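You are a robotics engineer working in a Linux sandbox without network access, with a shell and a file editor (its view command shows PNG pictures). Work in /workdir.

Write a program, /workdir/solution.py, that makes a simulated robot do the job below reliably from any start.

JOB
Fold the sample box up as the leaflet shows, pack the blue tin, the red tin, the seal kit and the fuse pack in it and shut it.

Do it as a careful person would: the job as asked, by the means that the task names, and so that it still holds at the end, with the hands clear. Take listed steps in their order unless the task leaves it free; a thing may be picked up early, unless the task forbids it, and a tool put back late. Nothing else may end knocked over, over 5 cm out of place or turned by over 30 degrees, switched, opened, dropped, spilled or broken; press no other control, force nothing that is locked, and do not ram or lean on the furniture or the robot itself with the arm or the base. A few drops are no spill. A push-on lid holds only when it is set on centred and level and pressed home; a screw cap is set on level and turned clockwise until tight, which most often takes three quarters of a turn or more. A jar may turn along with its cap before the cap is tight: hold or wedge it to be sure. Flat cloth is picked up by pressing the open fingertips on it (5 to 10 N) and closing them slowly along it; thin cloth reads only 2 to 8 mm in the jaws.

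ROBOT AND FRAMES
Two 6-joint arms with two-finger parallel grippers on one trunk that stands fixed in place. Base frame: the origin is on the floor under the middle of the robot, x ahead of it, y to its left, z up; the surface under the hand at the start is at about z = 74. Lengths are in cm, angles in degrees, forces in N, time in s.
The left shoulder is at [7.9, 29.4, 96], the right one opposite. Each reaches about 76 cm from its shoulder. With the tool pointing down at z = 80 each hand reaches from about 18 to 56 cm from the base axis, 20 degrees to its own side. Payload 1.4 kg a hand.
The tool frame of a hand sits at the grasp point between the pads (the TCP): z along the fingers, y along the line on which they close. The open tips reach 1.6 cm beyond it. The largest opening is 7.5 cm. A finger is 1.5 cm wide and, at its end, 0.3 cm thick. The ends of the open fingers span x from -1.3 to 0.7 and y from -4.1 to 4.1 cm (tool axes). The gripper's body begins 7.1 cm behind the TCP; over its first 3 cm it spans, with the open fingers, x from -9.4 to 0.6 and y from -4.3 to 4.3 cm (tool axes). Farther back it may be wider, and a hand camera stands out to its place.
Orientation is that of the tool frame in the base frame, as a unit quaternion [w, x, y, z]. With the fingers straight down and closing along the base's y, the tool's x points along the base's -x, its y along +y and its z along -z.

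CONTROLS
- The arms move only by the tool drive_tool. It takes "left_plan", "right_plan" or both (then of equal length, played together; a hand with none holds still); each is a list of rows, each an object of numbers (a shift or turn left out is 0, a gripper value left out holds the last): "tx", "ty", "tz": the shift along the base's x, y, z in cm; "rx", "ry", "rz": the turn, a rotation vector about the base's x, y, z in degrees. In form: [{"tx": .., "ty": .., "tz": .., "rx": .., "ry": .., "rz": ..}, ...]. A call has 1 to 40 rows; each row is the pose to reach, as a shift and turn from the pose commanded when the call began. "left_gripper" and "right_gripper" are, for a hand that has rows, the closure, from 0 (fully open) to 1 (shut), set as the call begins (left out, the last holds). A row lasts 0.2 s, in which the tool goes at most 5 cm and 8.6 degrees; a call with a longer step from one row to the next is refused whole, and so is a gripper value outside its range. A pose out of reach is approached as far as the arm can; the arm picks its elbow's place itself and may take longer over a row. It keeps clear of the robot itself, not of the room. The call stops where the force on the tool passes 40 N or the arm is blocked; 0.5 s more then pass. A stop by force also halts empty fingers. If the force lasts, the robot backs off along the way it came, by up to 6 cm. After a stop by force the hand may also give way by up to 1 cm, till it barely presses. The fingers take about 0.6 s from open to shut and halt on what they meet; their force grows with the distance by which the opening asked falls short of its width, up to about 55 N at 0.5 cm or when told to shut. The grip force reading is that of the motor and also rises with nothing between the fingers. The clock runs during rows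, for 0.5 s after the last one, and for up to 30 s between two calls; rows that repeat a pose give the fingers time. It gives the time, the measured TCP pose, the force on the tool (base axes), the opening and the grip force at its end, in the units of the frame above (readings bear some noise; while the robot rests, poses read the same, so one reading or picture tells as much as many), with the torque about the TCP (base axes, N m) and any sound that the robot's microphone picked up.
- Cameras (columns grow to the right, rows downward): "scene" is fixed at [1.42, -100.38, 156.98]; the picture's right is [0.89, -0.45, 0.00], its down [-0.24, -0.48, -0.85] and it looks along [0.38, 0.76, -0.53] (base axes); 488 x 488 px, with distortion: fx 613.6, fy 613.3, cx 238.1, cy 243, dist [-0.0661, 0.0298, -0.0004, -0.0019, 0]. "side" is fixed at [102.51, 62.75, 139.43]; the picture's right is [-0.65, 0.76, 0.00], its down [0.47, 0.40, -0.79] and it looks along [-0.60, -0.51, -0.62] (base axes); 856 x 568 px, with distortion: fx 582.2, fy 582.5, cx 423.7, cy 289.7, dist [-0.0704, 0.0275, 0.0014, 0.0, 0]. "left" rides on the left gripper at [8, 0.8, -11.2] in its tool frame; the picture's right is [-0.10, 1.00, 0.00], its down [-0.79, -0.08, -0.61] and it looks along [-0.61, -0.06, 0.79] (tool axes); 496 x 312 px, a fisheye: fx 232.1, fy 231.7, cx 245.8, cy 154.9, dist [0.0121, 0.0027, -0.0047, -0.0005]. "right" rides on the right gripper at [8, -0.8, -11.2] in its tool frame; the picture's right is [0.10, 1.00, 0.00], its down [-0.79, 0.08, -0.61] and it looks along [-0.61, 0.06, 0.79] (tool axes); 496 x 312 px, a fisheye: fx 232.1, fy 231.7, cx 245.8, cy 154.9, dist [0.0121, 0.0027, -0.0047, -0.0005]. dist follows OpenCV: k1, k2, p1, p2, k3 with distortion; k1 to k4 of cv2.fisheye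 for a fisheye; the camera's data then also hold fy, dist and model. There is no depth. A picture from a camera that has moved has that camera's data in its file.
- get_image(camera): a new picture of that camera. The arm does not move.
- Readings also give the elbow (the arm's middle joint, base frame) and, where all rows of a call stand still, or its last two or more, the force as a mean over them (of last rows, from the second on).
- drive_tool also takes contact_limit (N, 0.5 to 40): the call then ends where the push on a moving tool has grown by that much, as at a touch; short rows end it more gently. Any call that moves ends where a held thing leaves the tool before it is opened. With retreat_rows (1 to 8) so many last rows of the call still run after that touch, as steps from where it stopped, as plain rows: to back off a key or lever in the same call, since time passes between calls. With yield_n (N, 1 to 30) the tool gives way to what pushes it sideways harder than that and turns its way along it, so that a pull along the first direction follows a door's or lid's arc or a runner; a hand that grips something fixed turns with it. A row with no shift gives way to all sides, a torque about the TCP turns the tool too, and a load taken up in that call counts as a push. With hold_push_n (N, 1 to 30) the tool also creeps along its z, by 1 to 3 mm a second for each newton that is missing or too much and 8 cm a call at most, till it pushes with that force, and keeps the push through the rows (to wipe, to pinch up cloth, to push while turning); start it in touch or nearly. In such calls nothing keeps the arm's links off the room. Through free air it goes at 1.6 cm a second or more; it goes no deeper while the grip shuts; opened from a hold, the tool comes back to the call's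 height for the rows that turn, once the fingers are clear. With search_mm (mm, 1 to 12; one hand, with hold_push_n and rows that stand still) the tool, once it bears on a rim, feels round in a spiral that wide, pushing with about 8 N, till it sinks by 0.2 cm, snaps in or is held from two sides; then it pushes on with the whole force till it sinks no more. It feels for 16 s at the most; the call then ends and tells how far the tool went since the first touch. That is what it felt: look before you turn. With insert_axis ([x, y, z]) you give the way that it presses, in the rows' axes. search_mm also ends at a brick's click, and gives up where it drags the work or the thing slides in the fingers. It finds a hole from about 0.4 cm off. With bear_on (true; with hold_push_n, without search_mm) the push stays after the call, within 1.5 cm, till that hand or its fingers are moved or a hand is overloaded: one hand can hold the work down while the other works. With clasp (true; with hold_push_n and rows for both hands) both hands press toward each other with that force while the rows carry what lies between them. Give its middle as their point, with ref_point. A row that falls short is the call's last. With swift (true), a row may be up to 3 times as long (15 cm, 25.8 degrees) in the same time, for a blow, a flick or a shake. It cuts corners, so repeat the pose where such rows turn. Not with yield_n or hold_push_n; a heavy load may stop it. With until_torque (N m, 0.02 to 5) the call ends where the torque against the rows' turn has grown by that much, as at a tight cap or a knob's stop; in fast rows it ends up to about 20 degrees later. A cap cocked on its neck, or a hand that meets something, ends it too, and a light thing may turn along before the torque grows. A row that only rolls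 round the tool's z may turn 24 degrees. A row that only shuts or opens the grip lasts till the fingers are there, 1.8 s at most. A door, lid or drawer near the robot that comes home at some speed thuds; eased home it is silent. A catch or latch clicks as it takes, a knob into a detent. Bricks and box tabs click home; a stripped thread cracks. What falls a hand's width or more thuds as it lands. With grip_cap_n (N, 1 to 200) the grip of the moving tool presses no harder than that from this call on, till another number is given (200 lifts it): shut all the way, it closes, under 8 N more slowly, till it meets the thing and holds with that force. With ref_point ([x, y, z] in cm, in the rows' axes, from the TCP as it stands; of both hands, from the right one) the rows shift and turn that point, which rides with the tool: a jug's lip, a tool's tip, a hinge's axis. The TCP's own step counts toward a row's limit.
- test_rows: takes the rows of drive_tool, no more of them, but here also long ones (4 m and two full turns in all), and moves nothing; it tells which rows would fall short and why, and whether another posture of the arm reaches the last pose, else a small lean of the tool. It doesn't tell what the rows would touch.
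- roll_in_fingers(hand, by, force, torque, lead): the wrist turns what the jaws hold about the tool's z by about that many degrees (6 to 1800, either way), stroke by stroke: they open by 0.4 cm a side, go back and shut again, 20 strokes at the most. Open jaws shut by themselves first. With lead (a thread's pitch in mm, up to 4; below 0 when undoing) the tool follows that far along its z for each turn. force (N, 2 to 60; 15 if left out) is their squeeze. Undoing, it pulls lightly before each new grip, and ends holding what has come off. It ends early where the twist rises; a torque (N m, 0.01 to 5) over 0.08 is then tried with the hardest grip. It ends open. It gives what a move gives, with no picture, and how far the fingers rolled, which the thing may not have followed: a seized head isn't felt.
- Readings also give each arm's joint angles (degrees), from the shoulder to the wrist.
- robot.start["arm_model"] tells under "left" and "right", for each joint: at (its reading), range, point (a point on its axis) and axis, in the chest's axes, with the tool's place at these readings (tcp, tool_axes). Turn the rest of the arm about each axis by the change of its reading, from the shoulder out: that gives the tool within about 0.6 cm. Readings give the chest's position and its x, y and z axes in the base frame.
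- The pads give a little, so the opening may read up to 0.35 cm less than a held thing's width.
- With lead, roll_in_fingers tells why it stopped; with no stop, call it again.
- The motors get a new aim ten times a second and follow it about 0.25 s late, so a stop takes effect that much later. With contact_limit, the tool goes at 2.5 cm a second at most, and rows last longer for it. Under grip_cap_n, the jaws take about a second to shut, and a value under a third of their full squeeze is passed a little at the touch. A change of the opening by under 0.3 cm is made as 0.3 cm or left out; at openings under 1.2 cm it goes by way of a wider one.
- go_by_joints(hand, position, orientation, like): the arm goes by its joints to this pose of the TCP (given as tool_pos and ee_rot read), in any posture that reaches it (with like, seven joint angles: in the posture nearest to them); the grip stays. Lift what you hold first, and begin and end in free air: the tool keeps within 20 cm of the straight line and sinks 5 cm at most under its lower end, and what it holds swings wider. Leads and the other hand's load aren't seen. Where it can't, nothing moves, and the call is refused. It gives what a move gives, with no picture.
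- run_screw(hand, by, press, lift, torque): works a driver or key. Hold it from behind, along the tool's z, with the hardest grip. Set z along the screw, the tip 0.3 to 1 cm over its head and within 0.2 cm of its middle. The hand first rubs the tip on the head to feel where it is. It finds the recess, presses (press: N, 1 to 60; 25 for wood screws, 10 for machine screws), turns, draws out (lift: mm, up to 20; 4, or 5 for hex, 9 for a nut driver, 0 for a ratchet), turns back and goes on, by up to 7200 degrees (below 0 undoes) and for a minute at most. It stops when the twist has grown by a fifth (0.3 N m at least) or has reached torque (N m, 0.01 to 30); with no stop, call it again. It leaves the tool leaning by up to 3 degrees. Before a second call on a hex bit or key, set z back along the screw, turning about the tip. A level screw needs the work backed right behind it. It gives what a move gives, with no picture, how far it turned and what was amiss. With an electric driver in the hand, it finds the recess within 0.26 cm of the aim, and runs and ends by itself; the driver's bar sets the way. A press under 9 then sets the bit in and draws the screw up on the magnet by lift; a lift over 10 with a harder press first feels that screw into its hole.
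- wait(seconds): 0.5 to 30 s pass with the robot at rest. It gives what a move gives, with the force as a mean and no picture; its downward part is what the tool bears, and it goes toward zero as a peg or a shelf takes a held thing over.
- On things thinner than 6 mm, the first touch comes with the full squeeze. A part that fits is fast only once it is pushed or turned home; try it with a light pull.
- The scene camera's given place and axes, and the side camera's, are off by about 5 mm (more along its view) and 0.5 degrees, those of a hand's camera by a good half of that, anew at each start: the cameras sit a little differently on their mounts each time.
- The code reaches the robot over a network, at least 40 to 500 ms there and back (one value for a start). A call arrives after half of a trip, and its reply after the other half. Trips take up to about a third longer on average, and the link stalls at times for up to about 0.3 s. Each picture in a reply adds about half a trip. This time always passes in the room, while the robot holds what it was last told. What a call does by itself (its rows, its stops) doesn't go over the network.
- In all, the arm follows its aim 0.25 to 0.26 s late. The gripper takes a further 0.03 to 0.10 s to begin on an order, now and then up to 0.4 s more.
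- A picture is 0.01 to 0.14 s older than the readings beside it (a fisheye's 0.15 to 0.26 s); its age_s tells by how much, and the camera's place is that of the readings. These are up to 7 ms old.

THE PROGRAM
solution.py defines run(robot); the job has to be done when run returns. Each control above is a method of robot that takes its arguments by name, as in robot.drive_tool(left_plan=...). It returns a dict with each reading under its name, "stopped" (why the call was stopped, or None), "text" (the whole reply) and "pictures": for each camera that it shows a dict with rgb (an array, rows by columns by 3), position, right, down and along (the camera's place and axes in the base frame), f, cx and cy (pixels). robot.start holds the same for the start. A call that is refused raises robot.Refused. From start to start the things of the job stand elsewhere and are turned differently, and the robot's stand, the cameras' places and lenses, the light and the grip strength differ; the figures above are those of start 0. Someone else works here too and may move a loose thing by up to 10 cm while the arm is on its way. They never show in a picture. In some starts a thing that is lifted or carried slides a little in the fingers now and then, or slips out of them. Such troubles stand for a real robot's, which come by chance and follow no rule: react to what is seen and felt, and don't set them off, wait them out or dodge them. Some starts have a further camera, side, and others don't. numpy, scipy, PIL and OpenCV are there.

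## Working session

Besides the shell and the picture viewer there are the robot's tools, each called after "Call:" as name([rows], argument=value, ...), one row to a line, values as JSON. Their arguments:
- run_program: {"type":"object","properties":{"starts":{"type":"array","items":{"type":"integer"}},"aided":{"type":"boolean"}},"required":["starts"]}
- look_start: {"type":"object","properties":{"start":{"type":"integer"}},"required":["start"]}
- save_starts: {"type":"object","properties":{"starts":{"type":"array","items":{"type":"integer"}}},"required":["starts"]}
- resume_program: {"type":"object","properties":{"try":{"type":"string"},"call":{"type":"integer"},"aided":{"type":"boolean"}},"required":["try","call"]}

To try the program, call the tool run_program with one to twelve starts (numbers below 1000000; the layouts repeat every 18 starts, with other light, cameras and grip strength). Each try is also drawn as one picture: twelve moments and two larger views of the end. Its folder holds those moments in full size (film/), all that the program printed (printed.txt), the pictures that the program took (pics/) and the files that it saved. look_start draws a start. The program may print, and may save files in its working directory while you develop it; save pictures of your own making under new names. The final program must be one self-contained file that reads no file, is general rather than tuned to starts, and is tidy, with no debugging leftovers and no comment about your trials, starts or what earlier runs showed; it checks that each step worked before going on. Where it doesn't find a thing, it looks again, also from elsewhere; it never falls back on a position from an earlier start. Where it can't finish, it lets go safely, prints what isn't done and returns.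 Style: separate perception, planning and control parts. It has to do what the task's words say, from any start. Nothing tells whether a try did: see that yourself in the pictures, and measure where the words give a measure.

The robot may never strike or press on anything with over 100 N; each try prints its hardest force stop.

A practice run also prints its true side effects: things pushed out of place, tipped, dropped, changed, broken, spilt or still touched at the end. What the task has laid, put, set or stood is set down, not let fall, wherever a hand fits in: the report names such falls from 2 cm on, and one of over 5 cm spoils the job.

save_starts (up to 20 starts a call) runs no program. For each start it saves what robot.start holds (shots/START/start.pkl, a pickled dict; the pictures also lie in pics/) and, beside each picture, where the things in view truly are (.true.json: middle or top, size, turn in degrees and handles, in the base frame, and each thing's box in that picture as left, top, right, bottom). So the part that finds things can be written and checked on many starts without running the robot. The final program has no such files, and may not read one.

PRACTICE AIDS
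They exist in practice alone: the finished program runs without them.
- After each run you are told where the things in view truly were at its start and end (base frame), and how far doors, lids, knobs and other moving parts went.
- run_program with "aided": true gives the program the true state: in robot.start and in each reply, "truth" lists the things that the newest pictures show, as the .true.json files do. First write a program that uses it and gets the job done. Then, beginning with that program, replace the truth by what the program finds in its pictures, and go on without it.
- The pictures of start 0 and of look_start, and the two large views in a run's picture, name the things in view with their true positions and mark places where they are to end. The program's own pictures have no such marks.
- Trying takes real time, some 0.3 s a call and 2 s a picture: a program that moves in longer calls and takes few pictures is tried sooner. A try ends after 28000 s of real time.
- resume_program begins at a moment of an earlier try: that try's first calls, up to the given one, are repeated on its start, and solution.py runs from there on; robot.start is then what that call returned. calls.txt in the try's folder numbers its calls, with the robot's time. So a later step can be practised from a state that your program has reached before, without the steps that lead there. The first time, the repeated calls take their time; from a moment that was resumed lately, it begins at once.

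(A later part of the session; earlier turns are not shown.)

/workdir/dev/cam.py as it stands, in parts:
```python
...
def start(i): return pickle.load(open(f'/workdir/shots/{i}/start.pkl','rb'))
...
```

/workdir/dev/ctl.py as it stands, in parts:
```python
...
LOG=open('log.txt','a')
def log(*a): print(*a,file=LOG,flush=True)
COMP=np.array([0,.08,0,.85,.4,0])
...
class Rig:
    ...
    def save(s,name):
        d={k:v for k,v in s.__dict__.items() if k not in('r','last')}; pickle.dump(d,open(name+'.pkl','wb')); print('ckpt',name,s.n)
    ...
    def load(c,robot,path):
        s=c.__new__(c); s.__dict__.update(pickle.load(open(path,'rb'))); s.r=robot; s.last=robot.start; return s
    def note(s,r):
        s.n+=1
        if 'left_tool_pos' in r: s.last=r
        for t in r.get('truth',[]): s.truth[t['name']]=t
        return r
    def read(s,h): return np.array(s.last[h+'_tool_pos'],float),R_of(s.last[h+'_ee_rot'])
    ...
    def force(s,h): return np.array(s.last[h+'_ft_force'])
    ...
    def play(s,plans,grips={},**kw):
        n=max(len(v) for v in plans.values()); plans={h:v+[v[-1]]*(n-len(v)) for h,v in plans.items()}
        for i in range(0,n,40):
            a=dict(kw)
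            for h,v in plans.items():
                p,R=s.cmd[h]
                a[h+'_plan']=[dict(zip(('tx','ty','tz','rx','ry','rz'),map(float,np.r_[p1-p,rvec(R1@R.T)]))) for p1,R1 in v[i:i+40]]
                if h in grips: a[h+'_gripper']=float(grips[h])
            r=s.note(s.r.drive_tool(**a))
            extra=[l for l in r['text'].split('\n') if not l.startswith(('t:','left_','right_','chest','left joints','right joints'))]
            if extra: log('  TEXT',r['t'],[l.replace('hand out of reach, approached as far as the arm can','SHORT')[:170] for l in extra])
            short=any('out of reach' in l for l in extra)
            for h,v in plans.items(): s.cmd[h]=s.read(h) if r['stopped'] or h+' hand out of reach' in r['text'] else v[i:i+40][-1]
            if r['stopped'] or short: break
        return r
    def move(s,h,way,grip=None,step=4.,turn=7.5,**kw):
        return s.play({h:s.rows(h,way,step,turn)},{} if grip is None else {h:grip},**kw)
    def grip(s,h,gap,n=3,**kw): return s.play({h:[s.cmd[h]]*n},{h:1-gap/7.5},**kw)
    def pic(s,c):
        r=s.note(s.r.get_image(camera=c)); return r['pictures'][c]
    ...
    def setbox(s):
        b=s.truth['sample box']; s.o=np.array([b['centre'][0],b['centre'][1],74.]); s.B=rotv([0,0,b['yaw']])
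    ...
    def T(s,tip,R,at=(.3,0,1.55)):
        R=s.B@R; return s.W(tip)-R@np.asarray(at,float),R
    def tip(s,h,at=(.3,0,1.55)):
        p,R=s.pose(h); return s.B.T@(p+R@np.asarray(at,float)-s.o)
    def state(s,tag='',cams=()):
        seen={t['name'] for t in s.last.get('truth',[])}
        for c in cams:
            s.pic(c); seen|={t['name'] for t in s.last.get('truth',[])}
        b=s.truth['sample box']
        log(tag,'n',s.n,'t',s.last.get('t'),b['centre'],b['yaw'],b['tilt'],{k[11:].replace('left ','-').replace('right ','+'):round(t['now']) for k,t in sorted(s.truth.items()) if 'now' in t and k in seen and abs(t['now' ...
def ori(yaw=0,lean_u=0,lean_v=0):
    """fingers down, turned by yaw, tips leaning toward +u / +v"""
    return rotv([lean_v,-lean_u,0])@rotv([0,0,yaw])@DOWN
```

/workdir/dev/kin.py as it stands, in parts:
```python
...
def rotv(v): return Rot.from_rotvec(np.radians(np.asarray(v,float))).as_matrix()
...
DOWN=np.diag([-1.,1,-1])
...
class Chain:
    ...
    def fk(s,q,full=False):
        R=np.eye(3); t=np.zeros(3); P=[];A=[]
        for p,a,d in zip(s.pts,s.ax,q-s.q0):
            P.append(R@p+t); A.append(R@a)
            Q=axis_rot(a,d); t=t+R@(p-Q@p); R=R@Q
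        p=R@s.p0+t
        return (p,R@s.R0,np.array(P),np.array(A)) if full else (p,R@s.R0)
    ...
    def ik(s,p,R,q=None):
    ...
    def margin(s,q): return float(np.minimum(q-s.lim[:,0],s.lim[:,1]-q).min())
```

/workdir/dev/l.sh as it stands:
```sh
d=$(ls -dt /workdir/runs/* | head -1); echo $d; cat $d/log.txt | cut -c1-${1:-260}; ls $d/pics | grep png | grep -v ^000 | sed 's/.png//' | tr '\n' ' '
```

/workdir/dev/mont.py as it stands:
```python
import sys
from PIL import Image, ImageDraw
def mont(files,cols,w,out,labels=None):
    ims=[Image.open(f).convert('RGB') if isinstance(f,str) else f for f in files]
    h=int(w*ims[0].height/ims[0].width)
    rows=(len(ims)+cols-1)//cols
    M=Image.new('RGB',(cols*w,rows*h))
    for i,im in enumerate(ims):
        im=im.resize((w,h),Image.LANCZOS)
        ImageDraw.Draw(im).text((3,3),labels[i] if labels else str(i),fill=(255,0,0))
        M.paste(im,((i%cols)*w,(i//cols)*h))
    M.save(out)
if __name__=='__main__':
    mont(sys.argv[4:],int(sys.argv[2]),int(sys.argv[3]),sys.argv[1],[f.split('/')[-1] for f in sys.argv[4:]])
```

```bash
cd /workdir/dev; sh l.sh 230
```

```text
/workdir/runs/013_start6
above in [-7.61  0.1   1.81] out [-15.11   0.14   1.53] F [-0.2 -0.3  1.9] gap 7.5 0.0 n 21 t 42.1 [39.1, -6.4, 74.1] 10.0 0 {}
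down in [-7.57  0.04  0.08] out [-15.04   0.06  -0.25] F [-7.4 -2.6 29.6] gap 7.48 0.0 n 23 t 44.5 [39.1, -6.4, 74.1] 10.0 0 {}
squeeze in [-7.73  0.03  0.11] out [-14.68   0.06  -0.22] F [-5.5  0.5 30.4] gap 6.95 15.1 n 24 t 51.3 [38.9, -6.4, 74.1] 9.0 0 {}
5 in [-7.7  -0.01  0.04] out [-14.61   0.01   0.5 ] F [-10.1  -1.2  25.8] gap 6.93 13.1 n 25 t 52.6 [38.9, -6.4, 74.1] 9.0 0 {'-side': 9}
10 in [-7.68 -0.06  0.01] out [-14.44  -0.04   1.12] F [-6.2  1.7 25.7] gap 6.85 16.2 n 26 t 54.3 [38.9, -6.4, 74.1] 9.0 0 {'-side': 18}
15 in [-7.66 -0.08 -0.1 ] out [-14.2   -0.08   1.6 ] F [-5.2 -0.2 25.6] gap 6.76 11.1 n 27 t 55.6 [38.9, -6.4, 74.1] 9.0 0 {'-side': 25}
20 in [-8.31 -0.22 -0.15] out [-13.95  -0.11   2.  ] F [-0.9  2.5 20.6] gap 6.03 8.6 n 29 t 58.0 [38.9, -6.4, 74.1] 9.0 0 {'-side': 32}
25 in [-9.24 -0.36 -0.27] out [-13.57  -0.19   2.03] F [ 2.7  3.5 20.4] gap 4.91 0.1 n 30 t 59.3 [39.1, -6.4, 74.1] 10.0 0 {'-side': 12}
30 in [-9.27 -0.43 -0.4 ] out [-13.31  -0.15   2.38] F [-2.5 -0.7 20.3] gap 4.91 0.0 n 31 t 60.6 [39.1, -6.4, 74.1] 10.0 0 {'-side': 12}
35 in [-9.33 -0.46 -0.47] out [-13.08  -0.13   2.68] F [-2.6 -0.9 18.1] gap 4.91 0.1 n 33 t 62.4 [39.1, -6.4, 74.1] 10.0 0 {'-side': 12}
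  TEXT 63.8 ['stops so far: 1, the hardest at 45 N', 'stopped in row 2 (right hand): the force on the tool passed its limit at 45 N (the readings are from after the stop); the commanded pose is now the measured one']
40 in [-9.19 -0.08 -0.06] out [-12.87   0.68   3.21] F [ 3.4  2.4 -2.7] gap 4.98 0.0 n 34 t 63.8 [39.6, -6.1, 74.2] 9.0 0 {'-side': 12}
REACH right [30.89 -7.24 69.89] 0 [ 38.85  83.07  47.22  89.47  67.23 -68.11]
  TEXT 65.6 ['stops so far: 2, the hardest at 45 N', 'stopped in row 5 (right hand): the force on the tool passed its limit at 40 N (the readings are from after the stop); the commanded pose is now the measured one']
45 in [-7.91  0.66 -0.01] out [-11.43   1.24   2.96] F [2.  1.6 1.1] gap 4.64 0.0 n 35 t 65.6 [40.7, -5.2, 74.1] 8.0 0 {'-side': 12}
REACH right [30.32 -7.34 78.27] 0 [ 39.2   68.83  56.55  94.29  66.99 -67.82]
  TEXT 67.4 ['right SHORT: row 2 (row 2: joint 4 at its end (1 is at the shoulder); short by 1.1 cm and 5.0 degrees)', 'stops so far: 2, the hardest at 45 N']
up in [-8.04  0.51 -0.02] out [-11.32   0.75   2.79] F [ 4.9  3.6 -0.4] gap 4.33 0.1 n 37 t 67.4 [40.8, -5.2, 74.1] 9.0 0 {'-side': 12}
  TEXT 68.9 ['stops so far: 2, the hardest at 45 N']
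open in [-6.67  0.73 -0.12] out [-12.26   1.19   4.55] F [-8.7 -4.6  4.1] gap 7.29 0.1 n 38 t 68.9 [42.0, -4.8, 74.1] 8.0 0 {'-side': 12}
wait in [-6.66  0.74 -0.13] out [-12.23   1.19   4.53] F [-7.2 -4.6  5.3] gap 7.27 0.1 n 39 t 79.7 [42.0, -4.8, 74.1] 7.0 0 {'-side': 12}
030_side 036_right 041_right 046_side 052_side 053_right 
```

```bash
cd /workdir; python3 -c "
from PIL import Image
import sys; sys.path.insert(0,'dev')
from mont import mont
d='runs/013_start6/pics/'
a=Image.open(d+'036_right.png'); b=Image.open(d+'046_side.png'); print(b.size)
mont([a.crop((100,60,400,250)),b.crop((250,100,650,353))],2,750,'view/a.png')"
```

```text
(856, 568)
```

View /workdir/view/a.png

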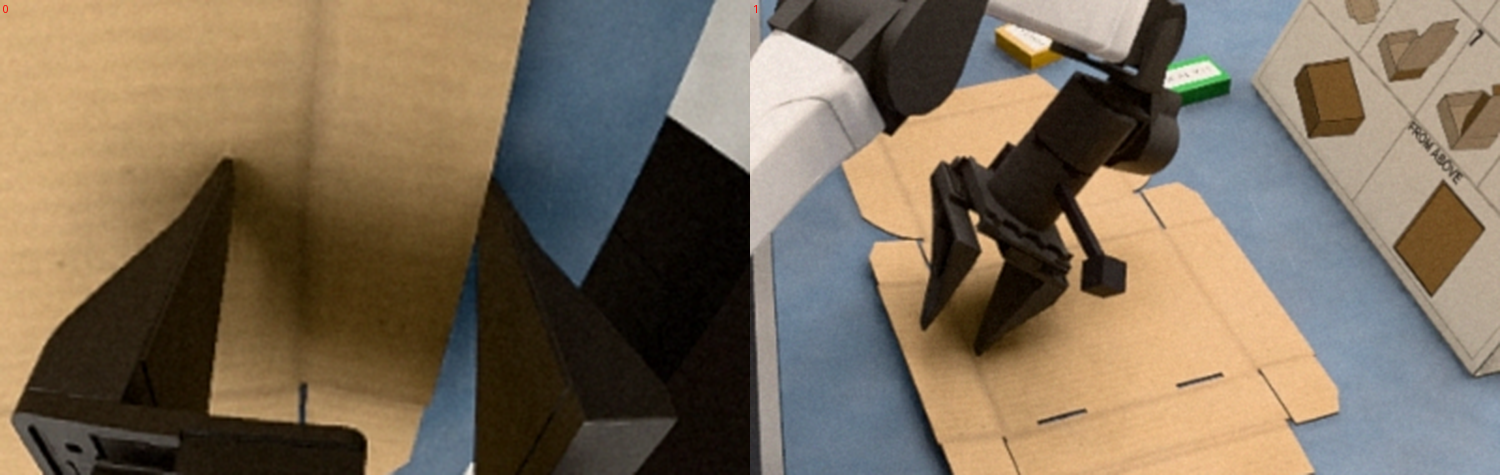

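```bash
cat > /workdir/solution.py <<'E'
import sys; sys.path.insert(0,'/workdir/dev')
from ctl import *
def run(robot):
    g=Rig.load(robot,'/workdir/runs/008_start6/cal.pkl'); h='right'; v=0
    at=lambda gp:(.6,-gp/2,1.6); ao=lambda gp:(.6,gp/2,1.6)
    def st(t): g.state(f'{t} in {g.tip(h,at(g.gap(h)))} out {g.tip(h,ao(g.gap(h)))} F {g.force(h)} gap {g.gap(h)} {g.last[h+"_finger_force"]}')
    gap=7.3; R=ori(90,2,0)
    g.move(h,[g.T([-7.8,v,12],R,at(gap))],grip=1-gap/7.5)
    z=-4
    for phis,gp in ((range(4,30,4),4.5),(range(4,30,4),2.5)):
        g.setbox()
        g.move(h,[g.T([-7.8,v,2.5],R,at(gap))],grip=1-gap/7.5); st('above')
        g.move(h,[g.T([-7.8,v,z],R,at(gap))],step=.7); st('down')
        g.grip(h,gp,n=1,grip_cap_n=12); st('squeeze')
        for phi in phis:
            g.move(h,[g.T([-7.0,v,z-phi/12],ori(90,-phi,0),at(g.gap(h)))],step=.8,turn=4,grip=1-gp/7.5); st(phi)
        g.pic('side')
        g.move(h,[g.T([-8.0,v,.6],ori(90,-phi,0),at(g.gap(h)))]); st('up')
        g.grip(h,gap,n=2); st('open')
    g.note(robot.wait(seconds=10)); st('wait')
    g.pic('side'); g.pic(h)
E
```

```text
(no output)
```

Call:
resume_program(try="008_start6", call=19, aided=true)

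```text
start 6: the program ran to its end; ended at 100 s after 30 calls; force stops 0; side effects: sample box is still touched; picture: runs/014_start6/film.png
truly, at the start (base frame, cm): sample box middle [39.1, -6.4, 74.1], turned 10.0 degrees; blue tin middle [49.8, -34.0, 74.9], turned -15.0 degrees; sample box inside top [39.0, -6.2, 74.3], turned 10.0 degrees; red tin middle [41.3, -41.3, 74.9], turned -170.0 degrees; seal kit middle [56.4, 25.5, 74.9], turned 14.0 degrees; fuse pack middle [43.1, 35.6, 74.9], turned 116.0 degrees; sample box inner wall middle [41.9, -23.3, 74.1], turned to 0.0 degrees (shut 90.0, open 0.0); sample box back wall middle [37.1, 5.1, 74.1], turned to -0.0 degrees (shut 90.0, open 0.0); sample box lid middle [35.3, 16.0, 74.1], turned to 0.0 degrees (shut 90.0, open 0.0); sample box wall top middle [41.4, -20.6, 74.1], turned to -0.0 degrees (shut 90.0, open 0.0); sample box left lid wing middle [24.3, 14.5, 74.1], turned to 0.0 degrees (shut 90.0, open 0.0); sample box front wall middle [41.0, -17.9, 74.1], turned to -0.0 degrees (shut 90.0, open 0.0); sample box left back ear middle [25.2, 3.0, 74.1], turned to 0.0 degrees (shut 90.0, open 0.0); sample box left front ear middle [29.1, -20.0, 74.1], turned to -0.0 degrees (shut 90.0, open 0.0); sample box right lid wing middle [46.2, 18.2, 74.1], turned to 0.0 degrees (shut 90.0, open 0.0); sample box lid flap middle [33.5, 26.5, 74.1], turned to 0.0 degrees (shut 90.0, open 0.0)
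truly, at the end (base frame, cm): sample box middle [39.8, -6.5, 74.1], turned 10.0 degrees; blue tin middle [49.8, -34.0, 74.9], turned -15.0 degrees; sample box inside top [39.8, -6.3, 74.3], turned 10.0 degrees; red tin middle [41.3, -41.3, 74.9], turned -170.0 degrees; seal kit middle [56.4, 25.5, 74.9], turned 14.0 degrees; fuse pack middle [43.1, 35.6, 74.9], turned 116.0 degrees; sample box left side middle [28.1, -8.5, 75.2], turned to 25.3 degrees (shut 90.0, open 0.0); sample box left back ear middle [26.1, 2.9, 75.2], turned to 0.0 degrees (shut 90.0, open 0.0); sample box left front ear middle [30.1, -20.1, 75.2], turned to 0.0 degrees (shut 90.0, open 0.0); sample box back wall middle [37.8, 5.0, 74.1], turned to -0.0 degrees (shut 90.0, open 0.0); sample box front wall middle [41.8, -17.9, 74.2], turned to 0.0 degrees (shut 90.0, open 0.0); sample box wall top middle [42.2, -20.7, 74.2], turned to -0.0 degrees (shut 90.0, open 0.0); sample box inner wall middle [42.7, -23.4, 74.2], turned to -0.0 degrees (shut 90.0, open 0.0); sample box right side middle [51.7, -4.4, 74.2], turned to 0.1 degrees (shut 90.0, open 0.0); sample box left lid wing middle [24.9, 14.3, 74.2], turned to 0.0 degrees (shut 90.0, open 0.0); sample box lid flap middle [34.1, 26.4, 74.2], turned to 0.0 degrees (shut 90.0, open 0.0)
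truly, parts that move: sample box inner wall turns from 90 (shut) to 0 (open) degrees: 0 at the start, 0 to 0 on the way, -0 at the end; sample box back wall turns from 90 (shut) to 0 (open) degrees: -0 at the start, -0 to 0.1 on the way, -0 at the end; sample box lid turns from 90 (shut) to 0 (open) degrees: 0 at the start, 0 to 0 on the way, 0 at the end; sample box wall top turns from 90 (shut) to 0 (open) degrees: -0 at the start, -0 to -0 on the way, -0 at the end; sample box left lid wing turns from 90 (shut) to 0 (open) degrees: 0 at the start, 0 to 0 on the way, 0 at the end; sample box front wall turns from 90 (shut) to 0 (open) degrees: -0 at the start, -0 to -0 on the way, 0 at the end; sample box left back ear turns from 90 (shut) to 0 (open) degrees: 0 at the start, 0 to 0 on the way, 0 at the end; sample box left front ear turns from 90 (shut) to 0 (open) degrees: -0 at the start, -0 to -0 on the way, 0 at the end
```

```bash
cd /workdir/dev; sh l.sh 230
```

```text
/workdir/runs/014_start6
above in [-7.56  0.12  2.77] out [-15.05   0.15   2.49] F [-0.7 -0.5  2.6] gap 7.5 0.0 n 21 t 42.1 [39.1, -6.4, 74.1] 10.0 0 {}
down in [-7.56  0.08  0.08] out [-15.03   0.11  -0.26] F [-7.4 -2.7 29.5] gap 7.48 0.0 n 22 t 45.0 [39.1, -6.4, 74.1] 10.0 0 {}
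squeeze in [-7.74  0.08  0.11] out [-14.68   0.11  -0.21] F [-5.7  0.1 30.2] gap 6.95 13.5 n 23 t 50.8 [38.9, -6.4, 74.1] 9.0 0 {}
4 in [-7.65  0.01  0.04] out [-14.55   0.02   0.53] F [-12.3  -0.8  26.9] gap 6.91 11.0 n 24 t 52.0 [38.9, -6.4, 74.1] 9.0 0 {'-side': 10}
8 in [-7.66 -0.04  0.01] out [-14.46  -0.03   0.97] F [-9.5 -0.1 26.6] gap 6.87 8.4 n 25 t 53.1 [38.9, -6.4, 74.1] 9.0 0 {'-side': 16}
12 in [-7.62 -0.04 -0.06] out [-14.24  -0.04   1.41] F [-6.6  0.1 27.1] gap 6.78 15.1 n 26 t 54.6 [38.9, -6.4, 74.1] 9.0 0 {'-side': 23}
16 in [-7.62 -0.09 -0.14] out [-14.06  -0.08   1.79] F [-5.  -0.3 25.3] gap 6.72 10.2 n 27 t 55.7 [39.0, -6.4, 74.1] 9.0 0 {'-side': 29}
20 in [-7.75 -0.12 -0.23] out [-13.8   -0.07   2.17] F [-3.7 -0.1 25.1] gap 6.51 9.8 n 28 t 57.2 [39.0, -6.4, 74.1] 9.0 0 {'-side': 35}
24 in [-8.01 -0.17 -0.29] out [-12.98  -0.06   2.11] F [ 2.7  5.5 22. ] gap 5.52 0.1 n 29 t 58.8 [39.0, -6.4, 74.1] 9.0 0 {'-side': 15}
28 in [-8.27 -0.19 -0.39] out [-12.05  -0.02   1.84] F [-2.5  0.1 21.2] gap 4.39 0.1 n 30 t 59.9 [38.9, -6.4, 74.1] 9.0 0 {'-side': 15}
up in [-8.78 -0.46  0.27] out [-12.66  -0.37   2.5 ] F [ 3.9  4.1 -2.5] gap 4.47 0.1 n 32 t 61.7 [38.8, -6.5, 74.2] 9.0 0 {'-side': 15}
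open in [-7.76 -0.36  0.15] out [-14.04  -0.24   3.81] F [1.2 2.8 1.4] gap 7.27 0.0 n 33 t 63.1 [39.0, -6.5, 74.1] 9.0 0 {'-side': 15}
above in [-7.83 -0.06  2.37] out [-15.09  -0.04   2.15] F [ 2.9  2.8 -1.3] gap 7.27 0.1 n 34 t 64.8 [39.1, -6.5, 74.2] 10.0 0 {'-side': 15}
down in [-7.71 -0.04  0.09] out [-14.95   0.01  -0.25] F [-6.3 -3.8 31. ] gap 7.25 0.1 n 35 t 67.6 [39.1, -6.5, 74.1] 10.0 0 {'-side': 15}
squeeze in [-8.03 -0.02  0.1 ] out [-14.55   0.01  -0.22] F [-6.5 -1.4 29.9] gap 6.53 12.3 n 36 t 73.5 [38.8, -6.5, 74.1] 10.0 0 {'-side': 15}
4 in [-8.01 -0.13  0.03] out [-14.29  -0.12   0.56] F [-8.1  0.8 28.9] gap 6.3 15.8 n 37 t 75.3 [38.9, -6.5, 74.1] 9.0 0 {'-side': 26}
8 in [-8.01 -0.14 -0.03] out [-14.15  -0.13   0.97] F [-7.1 -0.2 27.7] gap 6.22 11.8 n 38 t 76.3 [38.9, -6.5, 74.1] 9.0 0 {'-side': 32}
12 in [-8.01 -0.14 -0.09] out [-13.97  -0.13   1.35] F [-2.3  1.7 25.6] gap 6.13 6.2 n 39 t 77.5 [38.9, -6.5, 74.1] 9.0 0 {'-side': 38}
16 in [-8.23 -0.2  -0.15] out [-13.68  -0.15   1.61] F [-5.  -0.5 24.7] gap 5.73 9.5 n 40 t 79.0 [39.0, -6.5, 74.1] 9.0 0 {'-side': 43}
20 in [-8.41 -0.27 -0.24] out [-13.48  -0.18   1.89] F [-3.5  0.  25. ] gap 5.5 8.6 n 41 t 80.6 [39.0, -6.5, 74.1] 9.0 0 {'-side': 49}
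24 in [-9.2  -0.36 -0.28] out [-13.13  -0.2    1.88] F [ 2.9  4.4 21.2] gap 4.49 12.7 n 42 t 82.5 [39.5, -6.4, 74.1] 10.0 0 {'-side': 48}
28 in [-9.2  -0.43 -0.39] out [-12.92  -0.26   2.09] F [-1.2  2.8 19. ] gap 4.47 12.1 n 43 t 83.7 [39.5, -6.4, 74.1] 10.0 0 {'-side': 52}
up in [-8.98 -0.07  0.82] out [-11.75  -0.05   2.33] F [ 6.3  3.9 -2. ] gap 3.15 0.1 n 45 t 86.1 [39.7, -6.5, 74.2] 10.0 0 {'-side': 25}
open in [-7.2  -0.07  0.16] out [-13.62  -0.02   3.66] F [-1.1  0.4  0.7] gap 7.31 0.1 n 46 t 87.7 [39.8, -6.5, 74.2] 10.0 0 {'-side': 25}
wait in [-7.18 -0.07  0.15] out [-13.6   -0.02   3.65] F [ 0.8 -0.1 -0.1] gap 7.31 0.0 n 47 t 98.5 [39.8, -6.5, 74.1] 10.0 0 {'-side': 25}
040_side 056_side 062_side 063_right 
```

```bash
cd /workdir/dev; cat > scan1.py <<'E'
from kin import *; from cam import start
import numpy as np
np.set_printoptions(precision=0,suppress=True,linewidth=200)
S=start(6); ch={h:Chain(S,h) for h in('left','right')}
print(ch['left'].lim.T)
def O(yaw,lu,lv): return rotv([0,-lu,0])@rotv([lv,0,0])@rotv([0,0,yaw])@DOWN
for cx in (34,38,42):
 for s in(-1,1):
  for h in ch:
   for yaw in (90,-90):
    out=[]
    for lv in (-30,-15,0,15,30):
      ok=[]
      for phi in range(-30,75,5):
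        R=O(yaw,s*phi,lv); p=np.array([cx+s*8,-4,74.3])-R@[.6,0,1.6]
        q,e=ch[h].ik(p,R)
        if e<.01 and ch[h].margin(q)>3: ok.append(phi)
      out.append((lv,(min(ok),max(ok)) if ok else None))
    if any(o[1] for o in out): print(cx,s,h,yaw,out)
E
python3 scan1.py
```

```text
[[-148.  -88.    2.  -88.    2. -118.]
 [ 173.  118.  175.   88.  178.  118.]]
34 -1 left 90 [(-30, (70, 70)), (-15, None), (0, None), (15, None), (30, None)]
34 -1 left -90 [(-30, (-30, 60)), (-15, (-30, 45)), (0, (-30, 30)), (15, (-30, 10)), (30, None)]
34 -1 right 90 [(-30, (-30, 15)), (-15, (-30, 30)), (0, (-30, 40)), (15, (-30, 50)), (30, (-30, 60))]
34 -1 right -90 [(-30, None), (-15, None), (0, (45, 50)), (15, (45, 60)), (30, (40, 70))]
34 1 left 90 [(-30, (50, 65)), (-15, (60, 70)), (0, None), (15, None), (30, None)]
34 1 left -90 [(-30, (-25, 70)), (-15, (-15, 70)), (0, (0, 70)), (15, (20, 70)), (30, None)]
34 1 right 90 [(-30, (15, 70)), (-15, (0, 70)), (0, (-15, 70)), (15, (-25, 70)), (30, (-30, 60))]
34 1 right -90 [(-30, None), (-15, None), (0, (-25, 70)), (15, (-30, 60)), (30, (-30, 55))]
38 -1 left -90 [(-30, (-30, 50)), (-15, (-30, 40)), (0, (-30, 25)), (15, (-30, 5)), (30, None)]
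38 -1 right 90 [(-30, (-30, 5)), (-15, (-30, 25)), (0, (-30, 35)), (15, (-30, 45)), (30, (-30, 55))]
38 -1 right -90 [(-30, None), (-15, None), (0, (40, 45)), (15, (35, 55)), (30, (30, 60))]
38 1 left 90 [(-30, (40, 70)), (-15, (55, 70)), (0, (70, 70)), (15, None), (30, None)]
38 1 left -90 [(-30, (-15, 70)), (-15, (-5, 70)), (0, (10, 70)), (15, (30, 70)), (30, None)]
38 1 right 90 [(-30, (30, 70)), (-15, (5, 70)), (0, (-5, 70)), (15, (-15, 70)), (30, (-25, 65))]
38 1 right -90 [(-30, None), (-15, None), (0, (-15, 70)), (15, (-25, 65)), (30, (-30, 60))]
42 -1 left 90 [(-30, (55, 55)), (-15, None), (0, None), (15, None), (30, None)]
42 -1 left -90 [(-30, (-30, 45)), (-15, (-30, 30)), (0, (-30, 15)), (15, (-30, -5)), (30, None)]
42 -1 right 90 [(-30, (-30, 0)), (-15, (-30, 15)), (0, (-30, 30)), (15, (-30, 40)), (30, (-30, 45))]
42 -1 right -90 [(-30, None), (-15, None), (0, (35, 35)), (15, (30, 45)), (30, (20, 55))]
42 1 left 90 [(-30, (35, 70)), (-15, (50, 70)), (0, (65, 70)), (15, None), (30, None)]
42 1 left -90 [(-30, (-5, 70)), (-15, (5, 70)), (0, (20, 70)), (15, (40, 70)), (30, None)]
42 1 right 90 [(-30, (40, 70)), (-15, (15, 70)), (0, (5, 70)), (15, (-5, 70)), (30, (-15, 70))]
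42 1 right -90 [(-30, None), (-15, (70, 70)), (0, (-10, 70)), (15, (-15, 70)), (30, (-25, 65))]
```

```bash
cd /workdir; python3 - <<'E'
s=open('dev/ctl.py').read()
s=s.replace("            if r['stopped'] or short: break\n","""            for h in plans:
                if not(r['stopped'] or short): print(h,*s.ch[h].ik(*s.cmd[h])[0],*s.ch[h].ik(*s.read(h))[0],*r[h+'_ft_force'],*r[h+'_ft_torque'],file=JL,flush=True)
            if r['stopped'] or short: break
""").replace("def log(*a)","JL=open('joints.txt','a')\ndef log(*a)")
s+='''
def oriv(yaw=0,lean_u=0,lean_v=0):
    """pitched toward v first, then rocked about v"""
    return rotv([0,-lean_u,0])@rotv([lean_v,0,0])@rotv([0,0,yaw])@DOWN
'''
open('dev/ctl.py','w').write(s)
E
cat > /workdir/solution.py <<'E'
import sys; sys.path.insert(0,'/workdir/dev')
from ctl import *
def run(robot):
    g=Rig.load(robot,'/workdir/runs/008_start6/cal.pkl'); h='right'; v=0
    at=lambda gp:(.6,-gp/2,1.6); ao=lambda gp:(.6,gp/2,1.6)
    def st(t): g.state(f'{t} in {g.tip(h,at(g.gap(h)))} out {g.tip(h,ao(g.gap(h)))} F {g.force(h)} gap {g.gap(h)} {g.last[h+"_finger_force"]}')
    gap=7.3; R=ori(90,2,0)
    g.move(h,[g.T([-7.8,v,12],R,at(gap))],grip=1-gap/7.5)
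    z=-4
    for phis,gp in (((6,12,17),6),((5,10,15,19),5)):
        g.setbox()
        g.move(h,[g.T([-7.8,v,1.5],R,at(gap))],grip=1-gap/7.5)
        g.move(h,[g.T([-7.8,v,z],R,at(gap))],step=.7); st('down')
        g.grip(h,gp,n=1,grip_cap_n=12); st('squeeze')
        for phi in phis:
            g.move(h,[g.T([-7.0,v,z-phi/12],ori(90,-phi,0),at(g.gap(h)))],step=.8,turn=4,grip=1-gp/7.5); st(phi)
        g.move(h,[g.T([-7.8,v,-1],ori(90,-phi/2,0),at(gap))],grip=1-gap/7.5); st('open')
    g.setbox()
    g.move(h,[g.T([-7.3,v,1.5],R,at(gap))]); g.save('go2')
    g.move(h,[g.T([-7.3,v,z],R,at(gap))],step=.7); st('down')
    g.grip(h,5,n=1,grip_cap_n=14); st('squeeze')
    for phi,gp in ((7,5),(14,4.5),(20,4),(20,3),(20,2),(20,1)):
        g.move(h,[g.T([-6.8,v,z-phi/12],ori(90,-phi,0),at(max(gp,g.gap(h)-1)))],step=.8,turn=4,grip=1-gp/7.5); st((phi,gp))
    g.pic('side'); g.pic(h)
    g.move(h,[g.T([-9.0,v,0],ori(90,-phi,0),at(.3))],step=.8,turn=4,grip=1,grip_cap_n=40); st('pinch')
    g.save('pinch')
    for phi,lv in ((30,10),(40,20),(50,30),(60,30)):
        t=np.radians(phi)
        g.move(h,[g.T([-9.65+1.5*np.sin(t),v,1.5*np.cos(t)-1.],oriv(90,-phi,lv),at(0))],step=.8,turn=4); st(phi)
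    g.pic('side'); g.pic(h)
    g.move(h,[g.T([-9.5,v,2],oriv(90,-10,0),at(0))],grip=.6); st('open')
    g.move(h,[g.T([-9.5,v,8],oriv(90,-10,0),at(0))]); st('up')
    g.note(robot.wait(seconds=10)); st('wait')
    g.pic('side'); g.pic(h)
E
```

```text
(no output)
```

Call:
resume_program(try="008_start6", call=19, aided=true)

```text
start 6: the program ran to its end; ended at 120 s after 39 calls; force stops 0; side effects: none; picture: runs/015_start6/film.png
truly, at the start (base frame, cm): sample box middle [39.1, -6.4, 74.1], turned 10.0 degrees; blue tin middle [49.8, -34.0, 74.9], turned -15.0 degrees; sample box inside top [39.0, -6.2, 74.3], turned 10.0 degrees; red tin middle [41.3, -41.3, 74.9], turned -170.0 degrees; seal kit middle [56.4, 25.5, 74.9], turned 14.0 degrees; fuse pack middle [43.1, 35.6, 74.9], turned 116.0 degrees; sample box inner wall middle [41.9, -23.3, 74.1], turned to 0.0 degrees (shut 90.0, open 0.0); sample box back wall middle [37.1, 5.1, 74.1], turned to -0.0 degrees (shut 90.0, open 0.0); sample box lid middle [35.3, 16.0, 74.1], turned to 0.0 degrees (shut 90.0, open 0.0); sample box wall top middle [41.4, -20.6, 74.1], turned to -0.0 degrees (shut 90.0, open 0.0); sample box left lid wing middle [24.3, 14.5, 74.1], turned to 0.0 degrees (shut 90.0, open 0.0); sample box front wall middle [41.0, -17.9, 74.1], turned to -0.0 degrees (shut 90.0, open 0.0); sample box left back ear middle [25.2, 3.0, 74.1], turned to 0.0 degrees (shut 90.0, open 0.0); sample box left front ear middle [29.1, -20.0, 74.1], turned to -0.0 degrees (shut 90.0, open 0.0); sample box right lid wing middle [46.2, 18.2, 74.1], turned to 0.0 degrees (shut 90.0, open 0.0); sample box lid flap middle [33.5, 26.5, 74.1], turned to 0.0 degrees (shut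 90.0, open 0.0)
truly, at the end (base frame, cm): sample box middle [38.8, -7.5, 74.2], turned -1.0 degrees; blue tin middle [49.8, -34.0, 74.9], turned -15.0 degrees; sample box inside top [38.8, -7.4, 74.3], turned -1.0 degrees; red tin middle [41.3, -41.3, 74.9], turned -170.0 degrees; seal kit middle [56.4, 25.5, 74.9], turned 14.0 degrees; fuse pack middle [43.1, 35.6, 74.9], turned 116.0 degrees; sample box left side middle [28.7, -7.4, 76.6], turned to 79.8 degrees (shut 90.0, open 0.0); sample box left front ear middle [28.6, -19.1, 76.6], turned to 0.2 degrees (shut 90.0, open 0.0); sample box left back ear middle [28.9, 4.2, 76.6], turned to 0.3 degrees (shut 90.0, open 0.0); sample box front wall middle [38.6, -19.2, 74.2], turned to 0.0 degrees (shut 90.0, open 0.0); sample box back wall middle [39.0, 4.1, 74.2], turned to 0.0 degrees (shut 90.0, open 0.0); sample box wall top middle [38.6, -22.0, 74.2], turned to -0.0 degrees (shut 90.0, open 0.0); sample box inner wall middle [38.5, -24.7, 74.2], turned to -0.0 degrees (shut 90.0, open 0.0); sample box right side middle [50.9, -7.7, 74.2], turned to 0.1 degrees (shut 90.0, open 0.0); sample box left lid wing middle [28.0, 15.7, 74.2], turned to 0.0 degrees (shut 90.0, open 0.0); sample box right front ear middle [50.7, -19.5, 74.2], turned to 0.1 degrees (shut 90.0, open 0.0)
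truly, parts that move: sample box inner wall turns from 90 (shut) to 0 (open) degrees: 0 at the start, 0 to 0 on the way, -0 at the end; sample box back wall turns from 90 (shut) to 0 (open) degrees: -0 at the start, -0 to 0.1 on the way, 0 at the end; sample box lid turns from 90 (shut) to 0 (open) degrees: 0 at the start, 0 to 0 on the way, 0 at the end; sample box wall top turns from 90 (shut) to 0 (open) degrees: -0 at the start, -0 to -0 on the way, -0 at the end; sample box left lid wing turns from 90 (shut) to 0 (open) degrees: 0 at the start, 0 to 0 on the way, 0 at the end; sample box front wall turns from 90 (shut) to 0 (open) degrees: -0 at the start, -0 to 0.1 on the way, 0 at the end; sample box left back ear turns from 90 (shut) to 0 (open) degrees: 0 at the start, -12.1 to 0.3 on the way, 0.3 at the end; sample box left front ear turns from 90 (shut) to 0 (open) degrees: -0 at the start, -11.8 to 0.2 on the way, 0.2 at the end
ckpt go2 36
ckpt pinch 47
```

```bash
cd /workdir/dev; sh l.sh 230
```

```text
/workdir/runs/015_start6
down in [-7.54 -0.03  0.05] out [-15.01   0.03  -0.29] F [-5.5 -3.1 30.6] gap 7.48 0.1 n 22 t 44.5 [39.1, -6.4, 74.1] 10.0 0 {}
squeeze in [-7.89 -0.01  0.11] out [-14.78   0.04  -0.2 ] F [-6.3  0.9 29.4] gap 6.89 21.0 n 23 t 50.9 [38.8, -6.4, 74.1] 9.0 0 {}
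6 in [-7.8  -0.1   0.03] out [-14.59  -0.05   0.77] F [-12.   -0.6  25.5] gap 6.83 8.4 n 24 t 52.2 [38.8, -6.4, 74.1] 9.0 0 {'-side': 13}
12 in [-7.79 -0.14 -0.06] out [-14.37  -0.11   1.42] F [-7.6  0.5 26.6] gap 6.74 7.6 n 25 t 54.0 [38.9, -6.4, 74.1] 9.0 0 {'-side': 22}
17 in [-7.76 -0.16 -0.15] out [-14.03  -0.13   1.95] F [-4.5  0.3 26.2] gap 6.61 9.7 n 26 t 55.7 [38.9, -6.5, 74.1] 9.0 0 {'-side': 31}
open in [-7.78 -0.09  0.26] out [-14.98  -0.02   1.38] F [3.2 3.4 6.6] gap 7.29 0.1 n 27 t 57.0 [38.9, -6.5, 74.1] 9.0 0 {'-side': 10}
down in [-7.61 -0.    0.07] out [-14.89   0.03  -0.25] F [-6.5 -3.5 30.4] gap 7.29 0.1 n 29 t 60.7 [38.9, -6.4, 74.1] 9.0 0 {'-side': 10}
squeeze in [-7.76  0.01  0.09] out [-14.62   0.04  -0.23] F [-5.8 -0.2 29.4] gap 6.87 8.7 n 30 t 66.5 [38.7, -6.5, 74.1] 9.0 0 {'-side': 10}
5 in [-7.7 -0.1  0. ] out [-14.39  -0.09   0.59] F [-8.4  0.2 27.3] gap 6.72 12.2 n 31 t 68.3 [38.8, -6.5, 74.1] 9.0 0 {'-side': 22}
10 in [-7.81 -0.16 -0.06] out [-14.17  -0.11   1.17] F [-7.3  0.8 28.3] gap 6.47 12.7 n 32 t 70.1 [38.8, -6.5, 74.1] 9.0 0 {'-side': 30}
15 in [-8.02 -0.2  -0.11] out [-13.91  -0.14   1.66] F [-4.3  0.5 25.4] gap 6.15 11.9 n 33 t 71.9 [38.8, -6.5, 74.1] 9.0 0 {'-side': 38}
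19 in [-8.4  -0.25 -0.21] out [-13.63  -0.16   1.89] F [-2.8  1.2 24.3] gap 5.63 8.6 n 34 t 73.5 [38.9, -6.4, 74.1] 9.0 0 {'-side': 42}
open in [-8.38 -0.14  0.25] out [-15.54  -0.06   1.66] F [1.4 2.8 8.9] gap 7.29 0.0 n 35 t 74.8 [38.9, -6.4, 74.1] 9.0 0 {'-side': 17}
down in [-7.07  0.08  0.06] out [-14.38   0.13  -0.28] F [-7.4 -2.6 30.6] gap 7.31 0.1 n 37 t 78.5 [39.1, -6.4, 74.1] 9.0 0 {'-side': 17}
squeeze in [-7.21  0.1   0.08] out [-14.27   0.14  -0.25] F [-5.2 -0.4 30.9] gap 7.06 12.7 n 38 t 84.3 [39.0, -6.4, 74.1] 9.0 0 {'-side': 17}
(7, 5) in [-7.11 -0.01 -0.02] out [-13.88   0.     0.85] F [-8.1 -0.8 26.6] gap 6.83 8.2 n 39 t 86.3 [39.0, -6.5, 74.1] 9.0 0 {'-side': 33}
(14, 4.5) in [-7.17 -0.04 -0.14] out [-13.45  -0.03   1.58] F [-4.9  0.  26.5] gap 6.51 10.4 n 40 t 88.0 [39.0, -6.5, 74.1] 9.0 0 {'-side': 46}
(20, 4) in [-7.49 -0.13 -0.24] out [-13.    -0.05   2.03] F [ 0.5  3.5 24.6] gap 5.96 8.6 n 41 t 89.8 [39.0, -6.4, 74.1] 9.0 0 {'-side': 55}
(20, 3) in [-8.2  -0.17 -0.24] out [-12.83  -0.06   1.8 ] F [-0.2  4.  21.5] gap 5.06 8.2 n 42 t 91.4 [39.5, -6.3, 74.1] 10.0 0 {'-side': 50}
(20, 2) in [-8.71 -0.24 -0.26] out [-12.74  -0.11   1.61] F [-4.4 -1.  23.8] gap 4.45 13.9 n 43 t 92.4 [39.8, -6.2, 74.1] 10.0 0 {'-side': 47}
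(20, 1) in [-8.7  -0.25 -0.28] out [-12.7   -0.13   1.63] F [-5.2  0.1 22.6] gap 4.43 12.6 n 44 t 93.5 [39.8, -6.2, 74.1] 10.0 0 {'-side': 47}
pinch in [-9.08  0.07  2.63] out [-10.26   0.08   3.09] F [-0.3 -2.  12.6] gap 1.26 24.8 n 47 t 97.1 [40.0, -6.2, 74.1] 9.0 0 {'-side': 77}
30 in [-8.17 -0.07  2.48] out [-8.35 -0.07  2.58] F [-0.6  0.9  9.8] gap 0.21 35.5 n 48 t 99.3 [38.9, -6.8, 74.1] 8.0 0 {'-side': 118}
40 in [-9.05 -0.52  1.83] out [-9.22 -0.51  1.98] F [-3.1 -0.9  5. ] gap 0.23 35.2 n 49 t 100.9 [37.7, -7.9, 74.2] 5.0 0 {'-side': 131}
50 in [-8.49 -0.34  1.32] out [-8.65 -0.33  1.52] F [-9.  -2.2  7.5] gap 0.25 36.8 n 50 t 102.6 [38.2, -8.0, 74.2] 2.0 0 {'-back ear': -4, '-front ear': -4, '-side': 139}
REACH right [32.14 -7.75 74.59] 0 [ 25.68  85.33  41.98 104.2   43.12 -77.85]
  TEXT 103.8 ['right SHORT: row 2 (row 2: joint 4 at its end (1 is at the shoulder); short by 0.4 cm and 4.0 degrees)']
60 in [-7.31  0.54  1.12] out [-7.46  0.56  1.32] F [-21.3  -5.7  12.8] gap 0.25 37.1 n 51 t 103.8 [39.2, -7.3, 74.1] -1.0 0 {'-back ear': -10, '-front ear': -10, '-side': 142}
open in [-9.01 -0.22  0.29] out [-11.87  -0.31   0.98] F [3.3 3.2 0. ] gap 2.94 0.0 n 54 t 107.1 [38.8, -7.5, 74.2] -1.0 0 {'-side': 80}
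up in [-9.48 -0.48  5.85] out [-12.33  -0.57   6.57] F [-2.  -3.1 -0.8] gap 2.94 0.0 n 55 t 108.3 [38.8, -7.5, 74.2] -1.0 0 {'-side': 80}
wait in [-9.43 -0.47  5.89] out [-12.28  -0.56   6.61] F [-0.4 -1.  -0.8] gap 2.94 0.1 n 56 t 119.2 [38.8, -7.5, 74.2] -1.0 0 {'-side': 80}
059_side 060_right 068_side 069_right 075_side 076_right 
```

```bash
cd /workdir/dev; cat > kfit.py <<'E'
from kin import *; from cam import start
import sys,glob
np.set_printoptions(precision=2,suppress=True,linewidth=200)
S=start(6); ch={h:Chain(S,h) for h in('left','right')}
X=[];Y=[]
for f in sys.argv[1:]:
  for l in open(f):
    a=l.split(); h=a[0]; v=np.array(a[1:],float); qc,q,F,T=v[:6],v[6:12],v[12:15],v[15:18]
    p,R,P,A=ch[h].fk(q,True); tau=np.cross(A,(p-P)/100)@F+A@T
    X.append(q-qc);Y.append(tau)
X=np.array(X);Y=np.array(Y)
for j in range(6):
    k=np.polyfit(X[:,j],Y[:,j],1); print(j,'Nm/rad',k[0]*57.3,'off',k[1],'res',np.std(Y[:,j]-np.polyval(k,X[:,j])),'range',X[:,j].min(),X[:,j].max())
print(np.c_[X,Y][::3])
E
python3 kfit.py ../runs/015_start6/joints.txt
```

```text
0 Nm/rad 72.14772779546364 off 0.15588397410824917 res 0.33988862557546884 range -0.3656513126405372 1.8320969425454479
1 Nm/rad 60.98692340051383 off -0.9347350208370427 res 1.0288920001337079 range -6.33468281170002 2.5931727377581097
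2 Nm/rad 72.81235282149821 off -0.0767975113773278 res 0.7491516840261415 range -2.271723301478943 1.5370176789265884
3 Nm/rad 10.892847888449559 off 0.09611127560830399 res 0.7474895267542426 range -0.08800004855213217 13.130086338987752
4 Nm/rad 6.288334435929787 off 0.012089527129537545 res 0.20956539241478048 range -1.8527361685111714 2.122885625768589
5 Nm/rad 7.708225641710334 off 0.08676459391419909 res 0.134360866355051 range -2.3016835343120334 2.671270968494909
[[-0.1  -0.54  0.63 -0.09 -0.05  0.33 -0.29  0.74  2.38  1.68  0.02  0.27]
 [ 0.85 -6.06 -2.03  9.08  1.9   1.32  1.68 -8.01 -3.19  1.18  0.38  0.13]
 [ 1.   -6.17 -1.94 10.77  0.93  0.72  1.41 -7.88 -2.48  2.31  0.03  0.25]
 [ 0.46 -6.27 -1.69  8.54  1.34  0.76  0.74 -7.49 -1.75  2.1   0.57  0.24]
 [ 1.13 -6.16 -1.76 10.22  1.11  1.24  2.05 -8.1  -2.49  2.17 -0.01  0.35]
 [ 0.1  -1.33 -1.09  4.04 -0.61  0.56  0.31 -3.25 -2.49 -0.31  0.04 -0.04]
 [ 0.75 -5.91 -2.09  8.75  1.67  1.04  1.09 -8.32 -3.13  1.49  0.34  0.2 ]
 [ 0.75 -6.04 -2.07 11.23  0.12  0.84  1.01 -8.4  -4.03  1.45 -0.13  0.07]
 [ 1.06 -5.47 -1.69 13.13 -1.52  1.27  1.4  -6.51 -1.26  2.87 -0.59  0.4 ]
 [ 0.17 -2.3   0.58  2.51  1.44  1.98  0.57 -0.75  0.8   1.49  0.14  0.49]
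 [ 0.03  2.47  1.54 -0.03 -1.7  -2.3  -0.2   0.6   1.29  0.65  0.07  0.04]]
```

```bash
cd /workdir; python3 -c "
from PIL import Image
import sys; sys.path.insert(0,'dev')
from mont import mont
d='runs/015_start6/pics/'
mont([Image.open(d+n+'_side.png').crop((250,100,650,400)) for n in ('059','068','075')],3,520,'view/a.png')"
```

```text
(no output)
```

View /workdir/view/a.png

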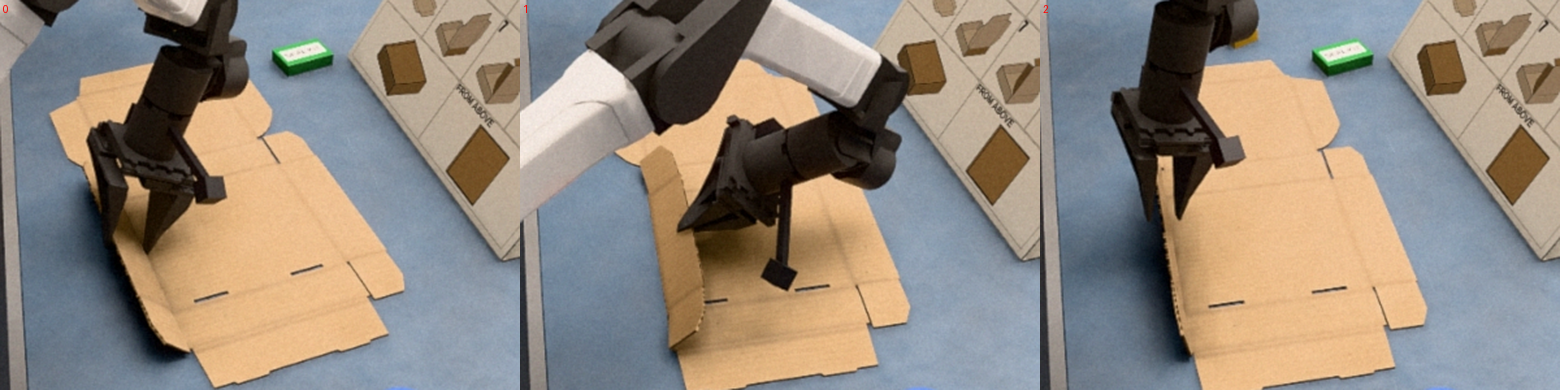

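```bash
cd /workdir; ls view | head -30; python3 -c "
from PIL import Image
import sys; sys.path.insert(0,'dev')
from mont import mont
mont([Image.open(f'shots/{i}/pics/000_scene.png') for i in (1,2,6,8,10,13)],3,488,'view/a.png')"
```

```text
a.png
avg.npy
b.png
f1.png
f20.png
```

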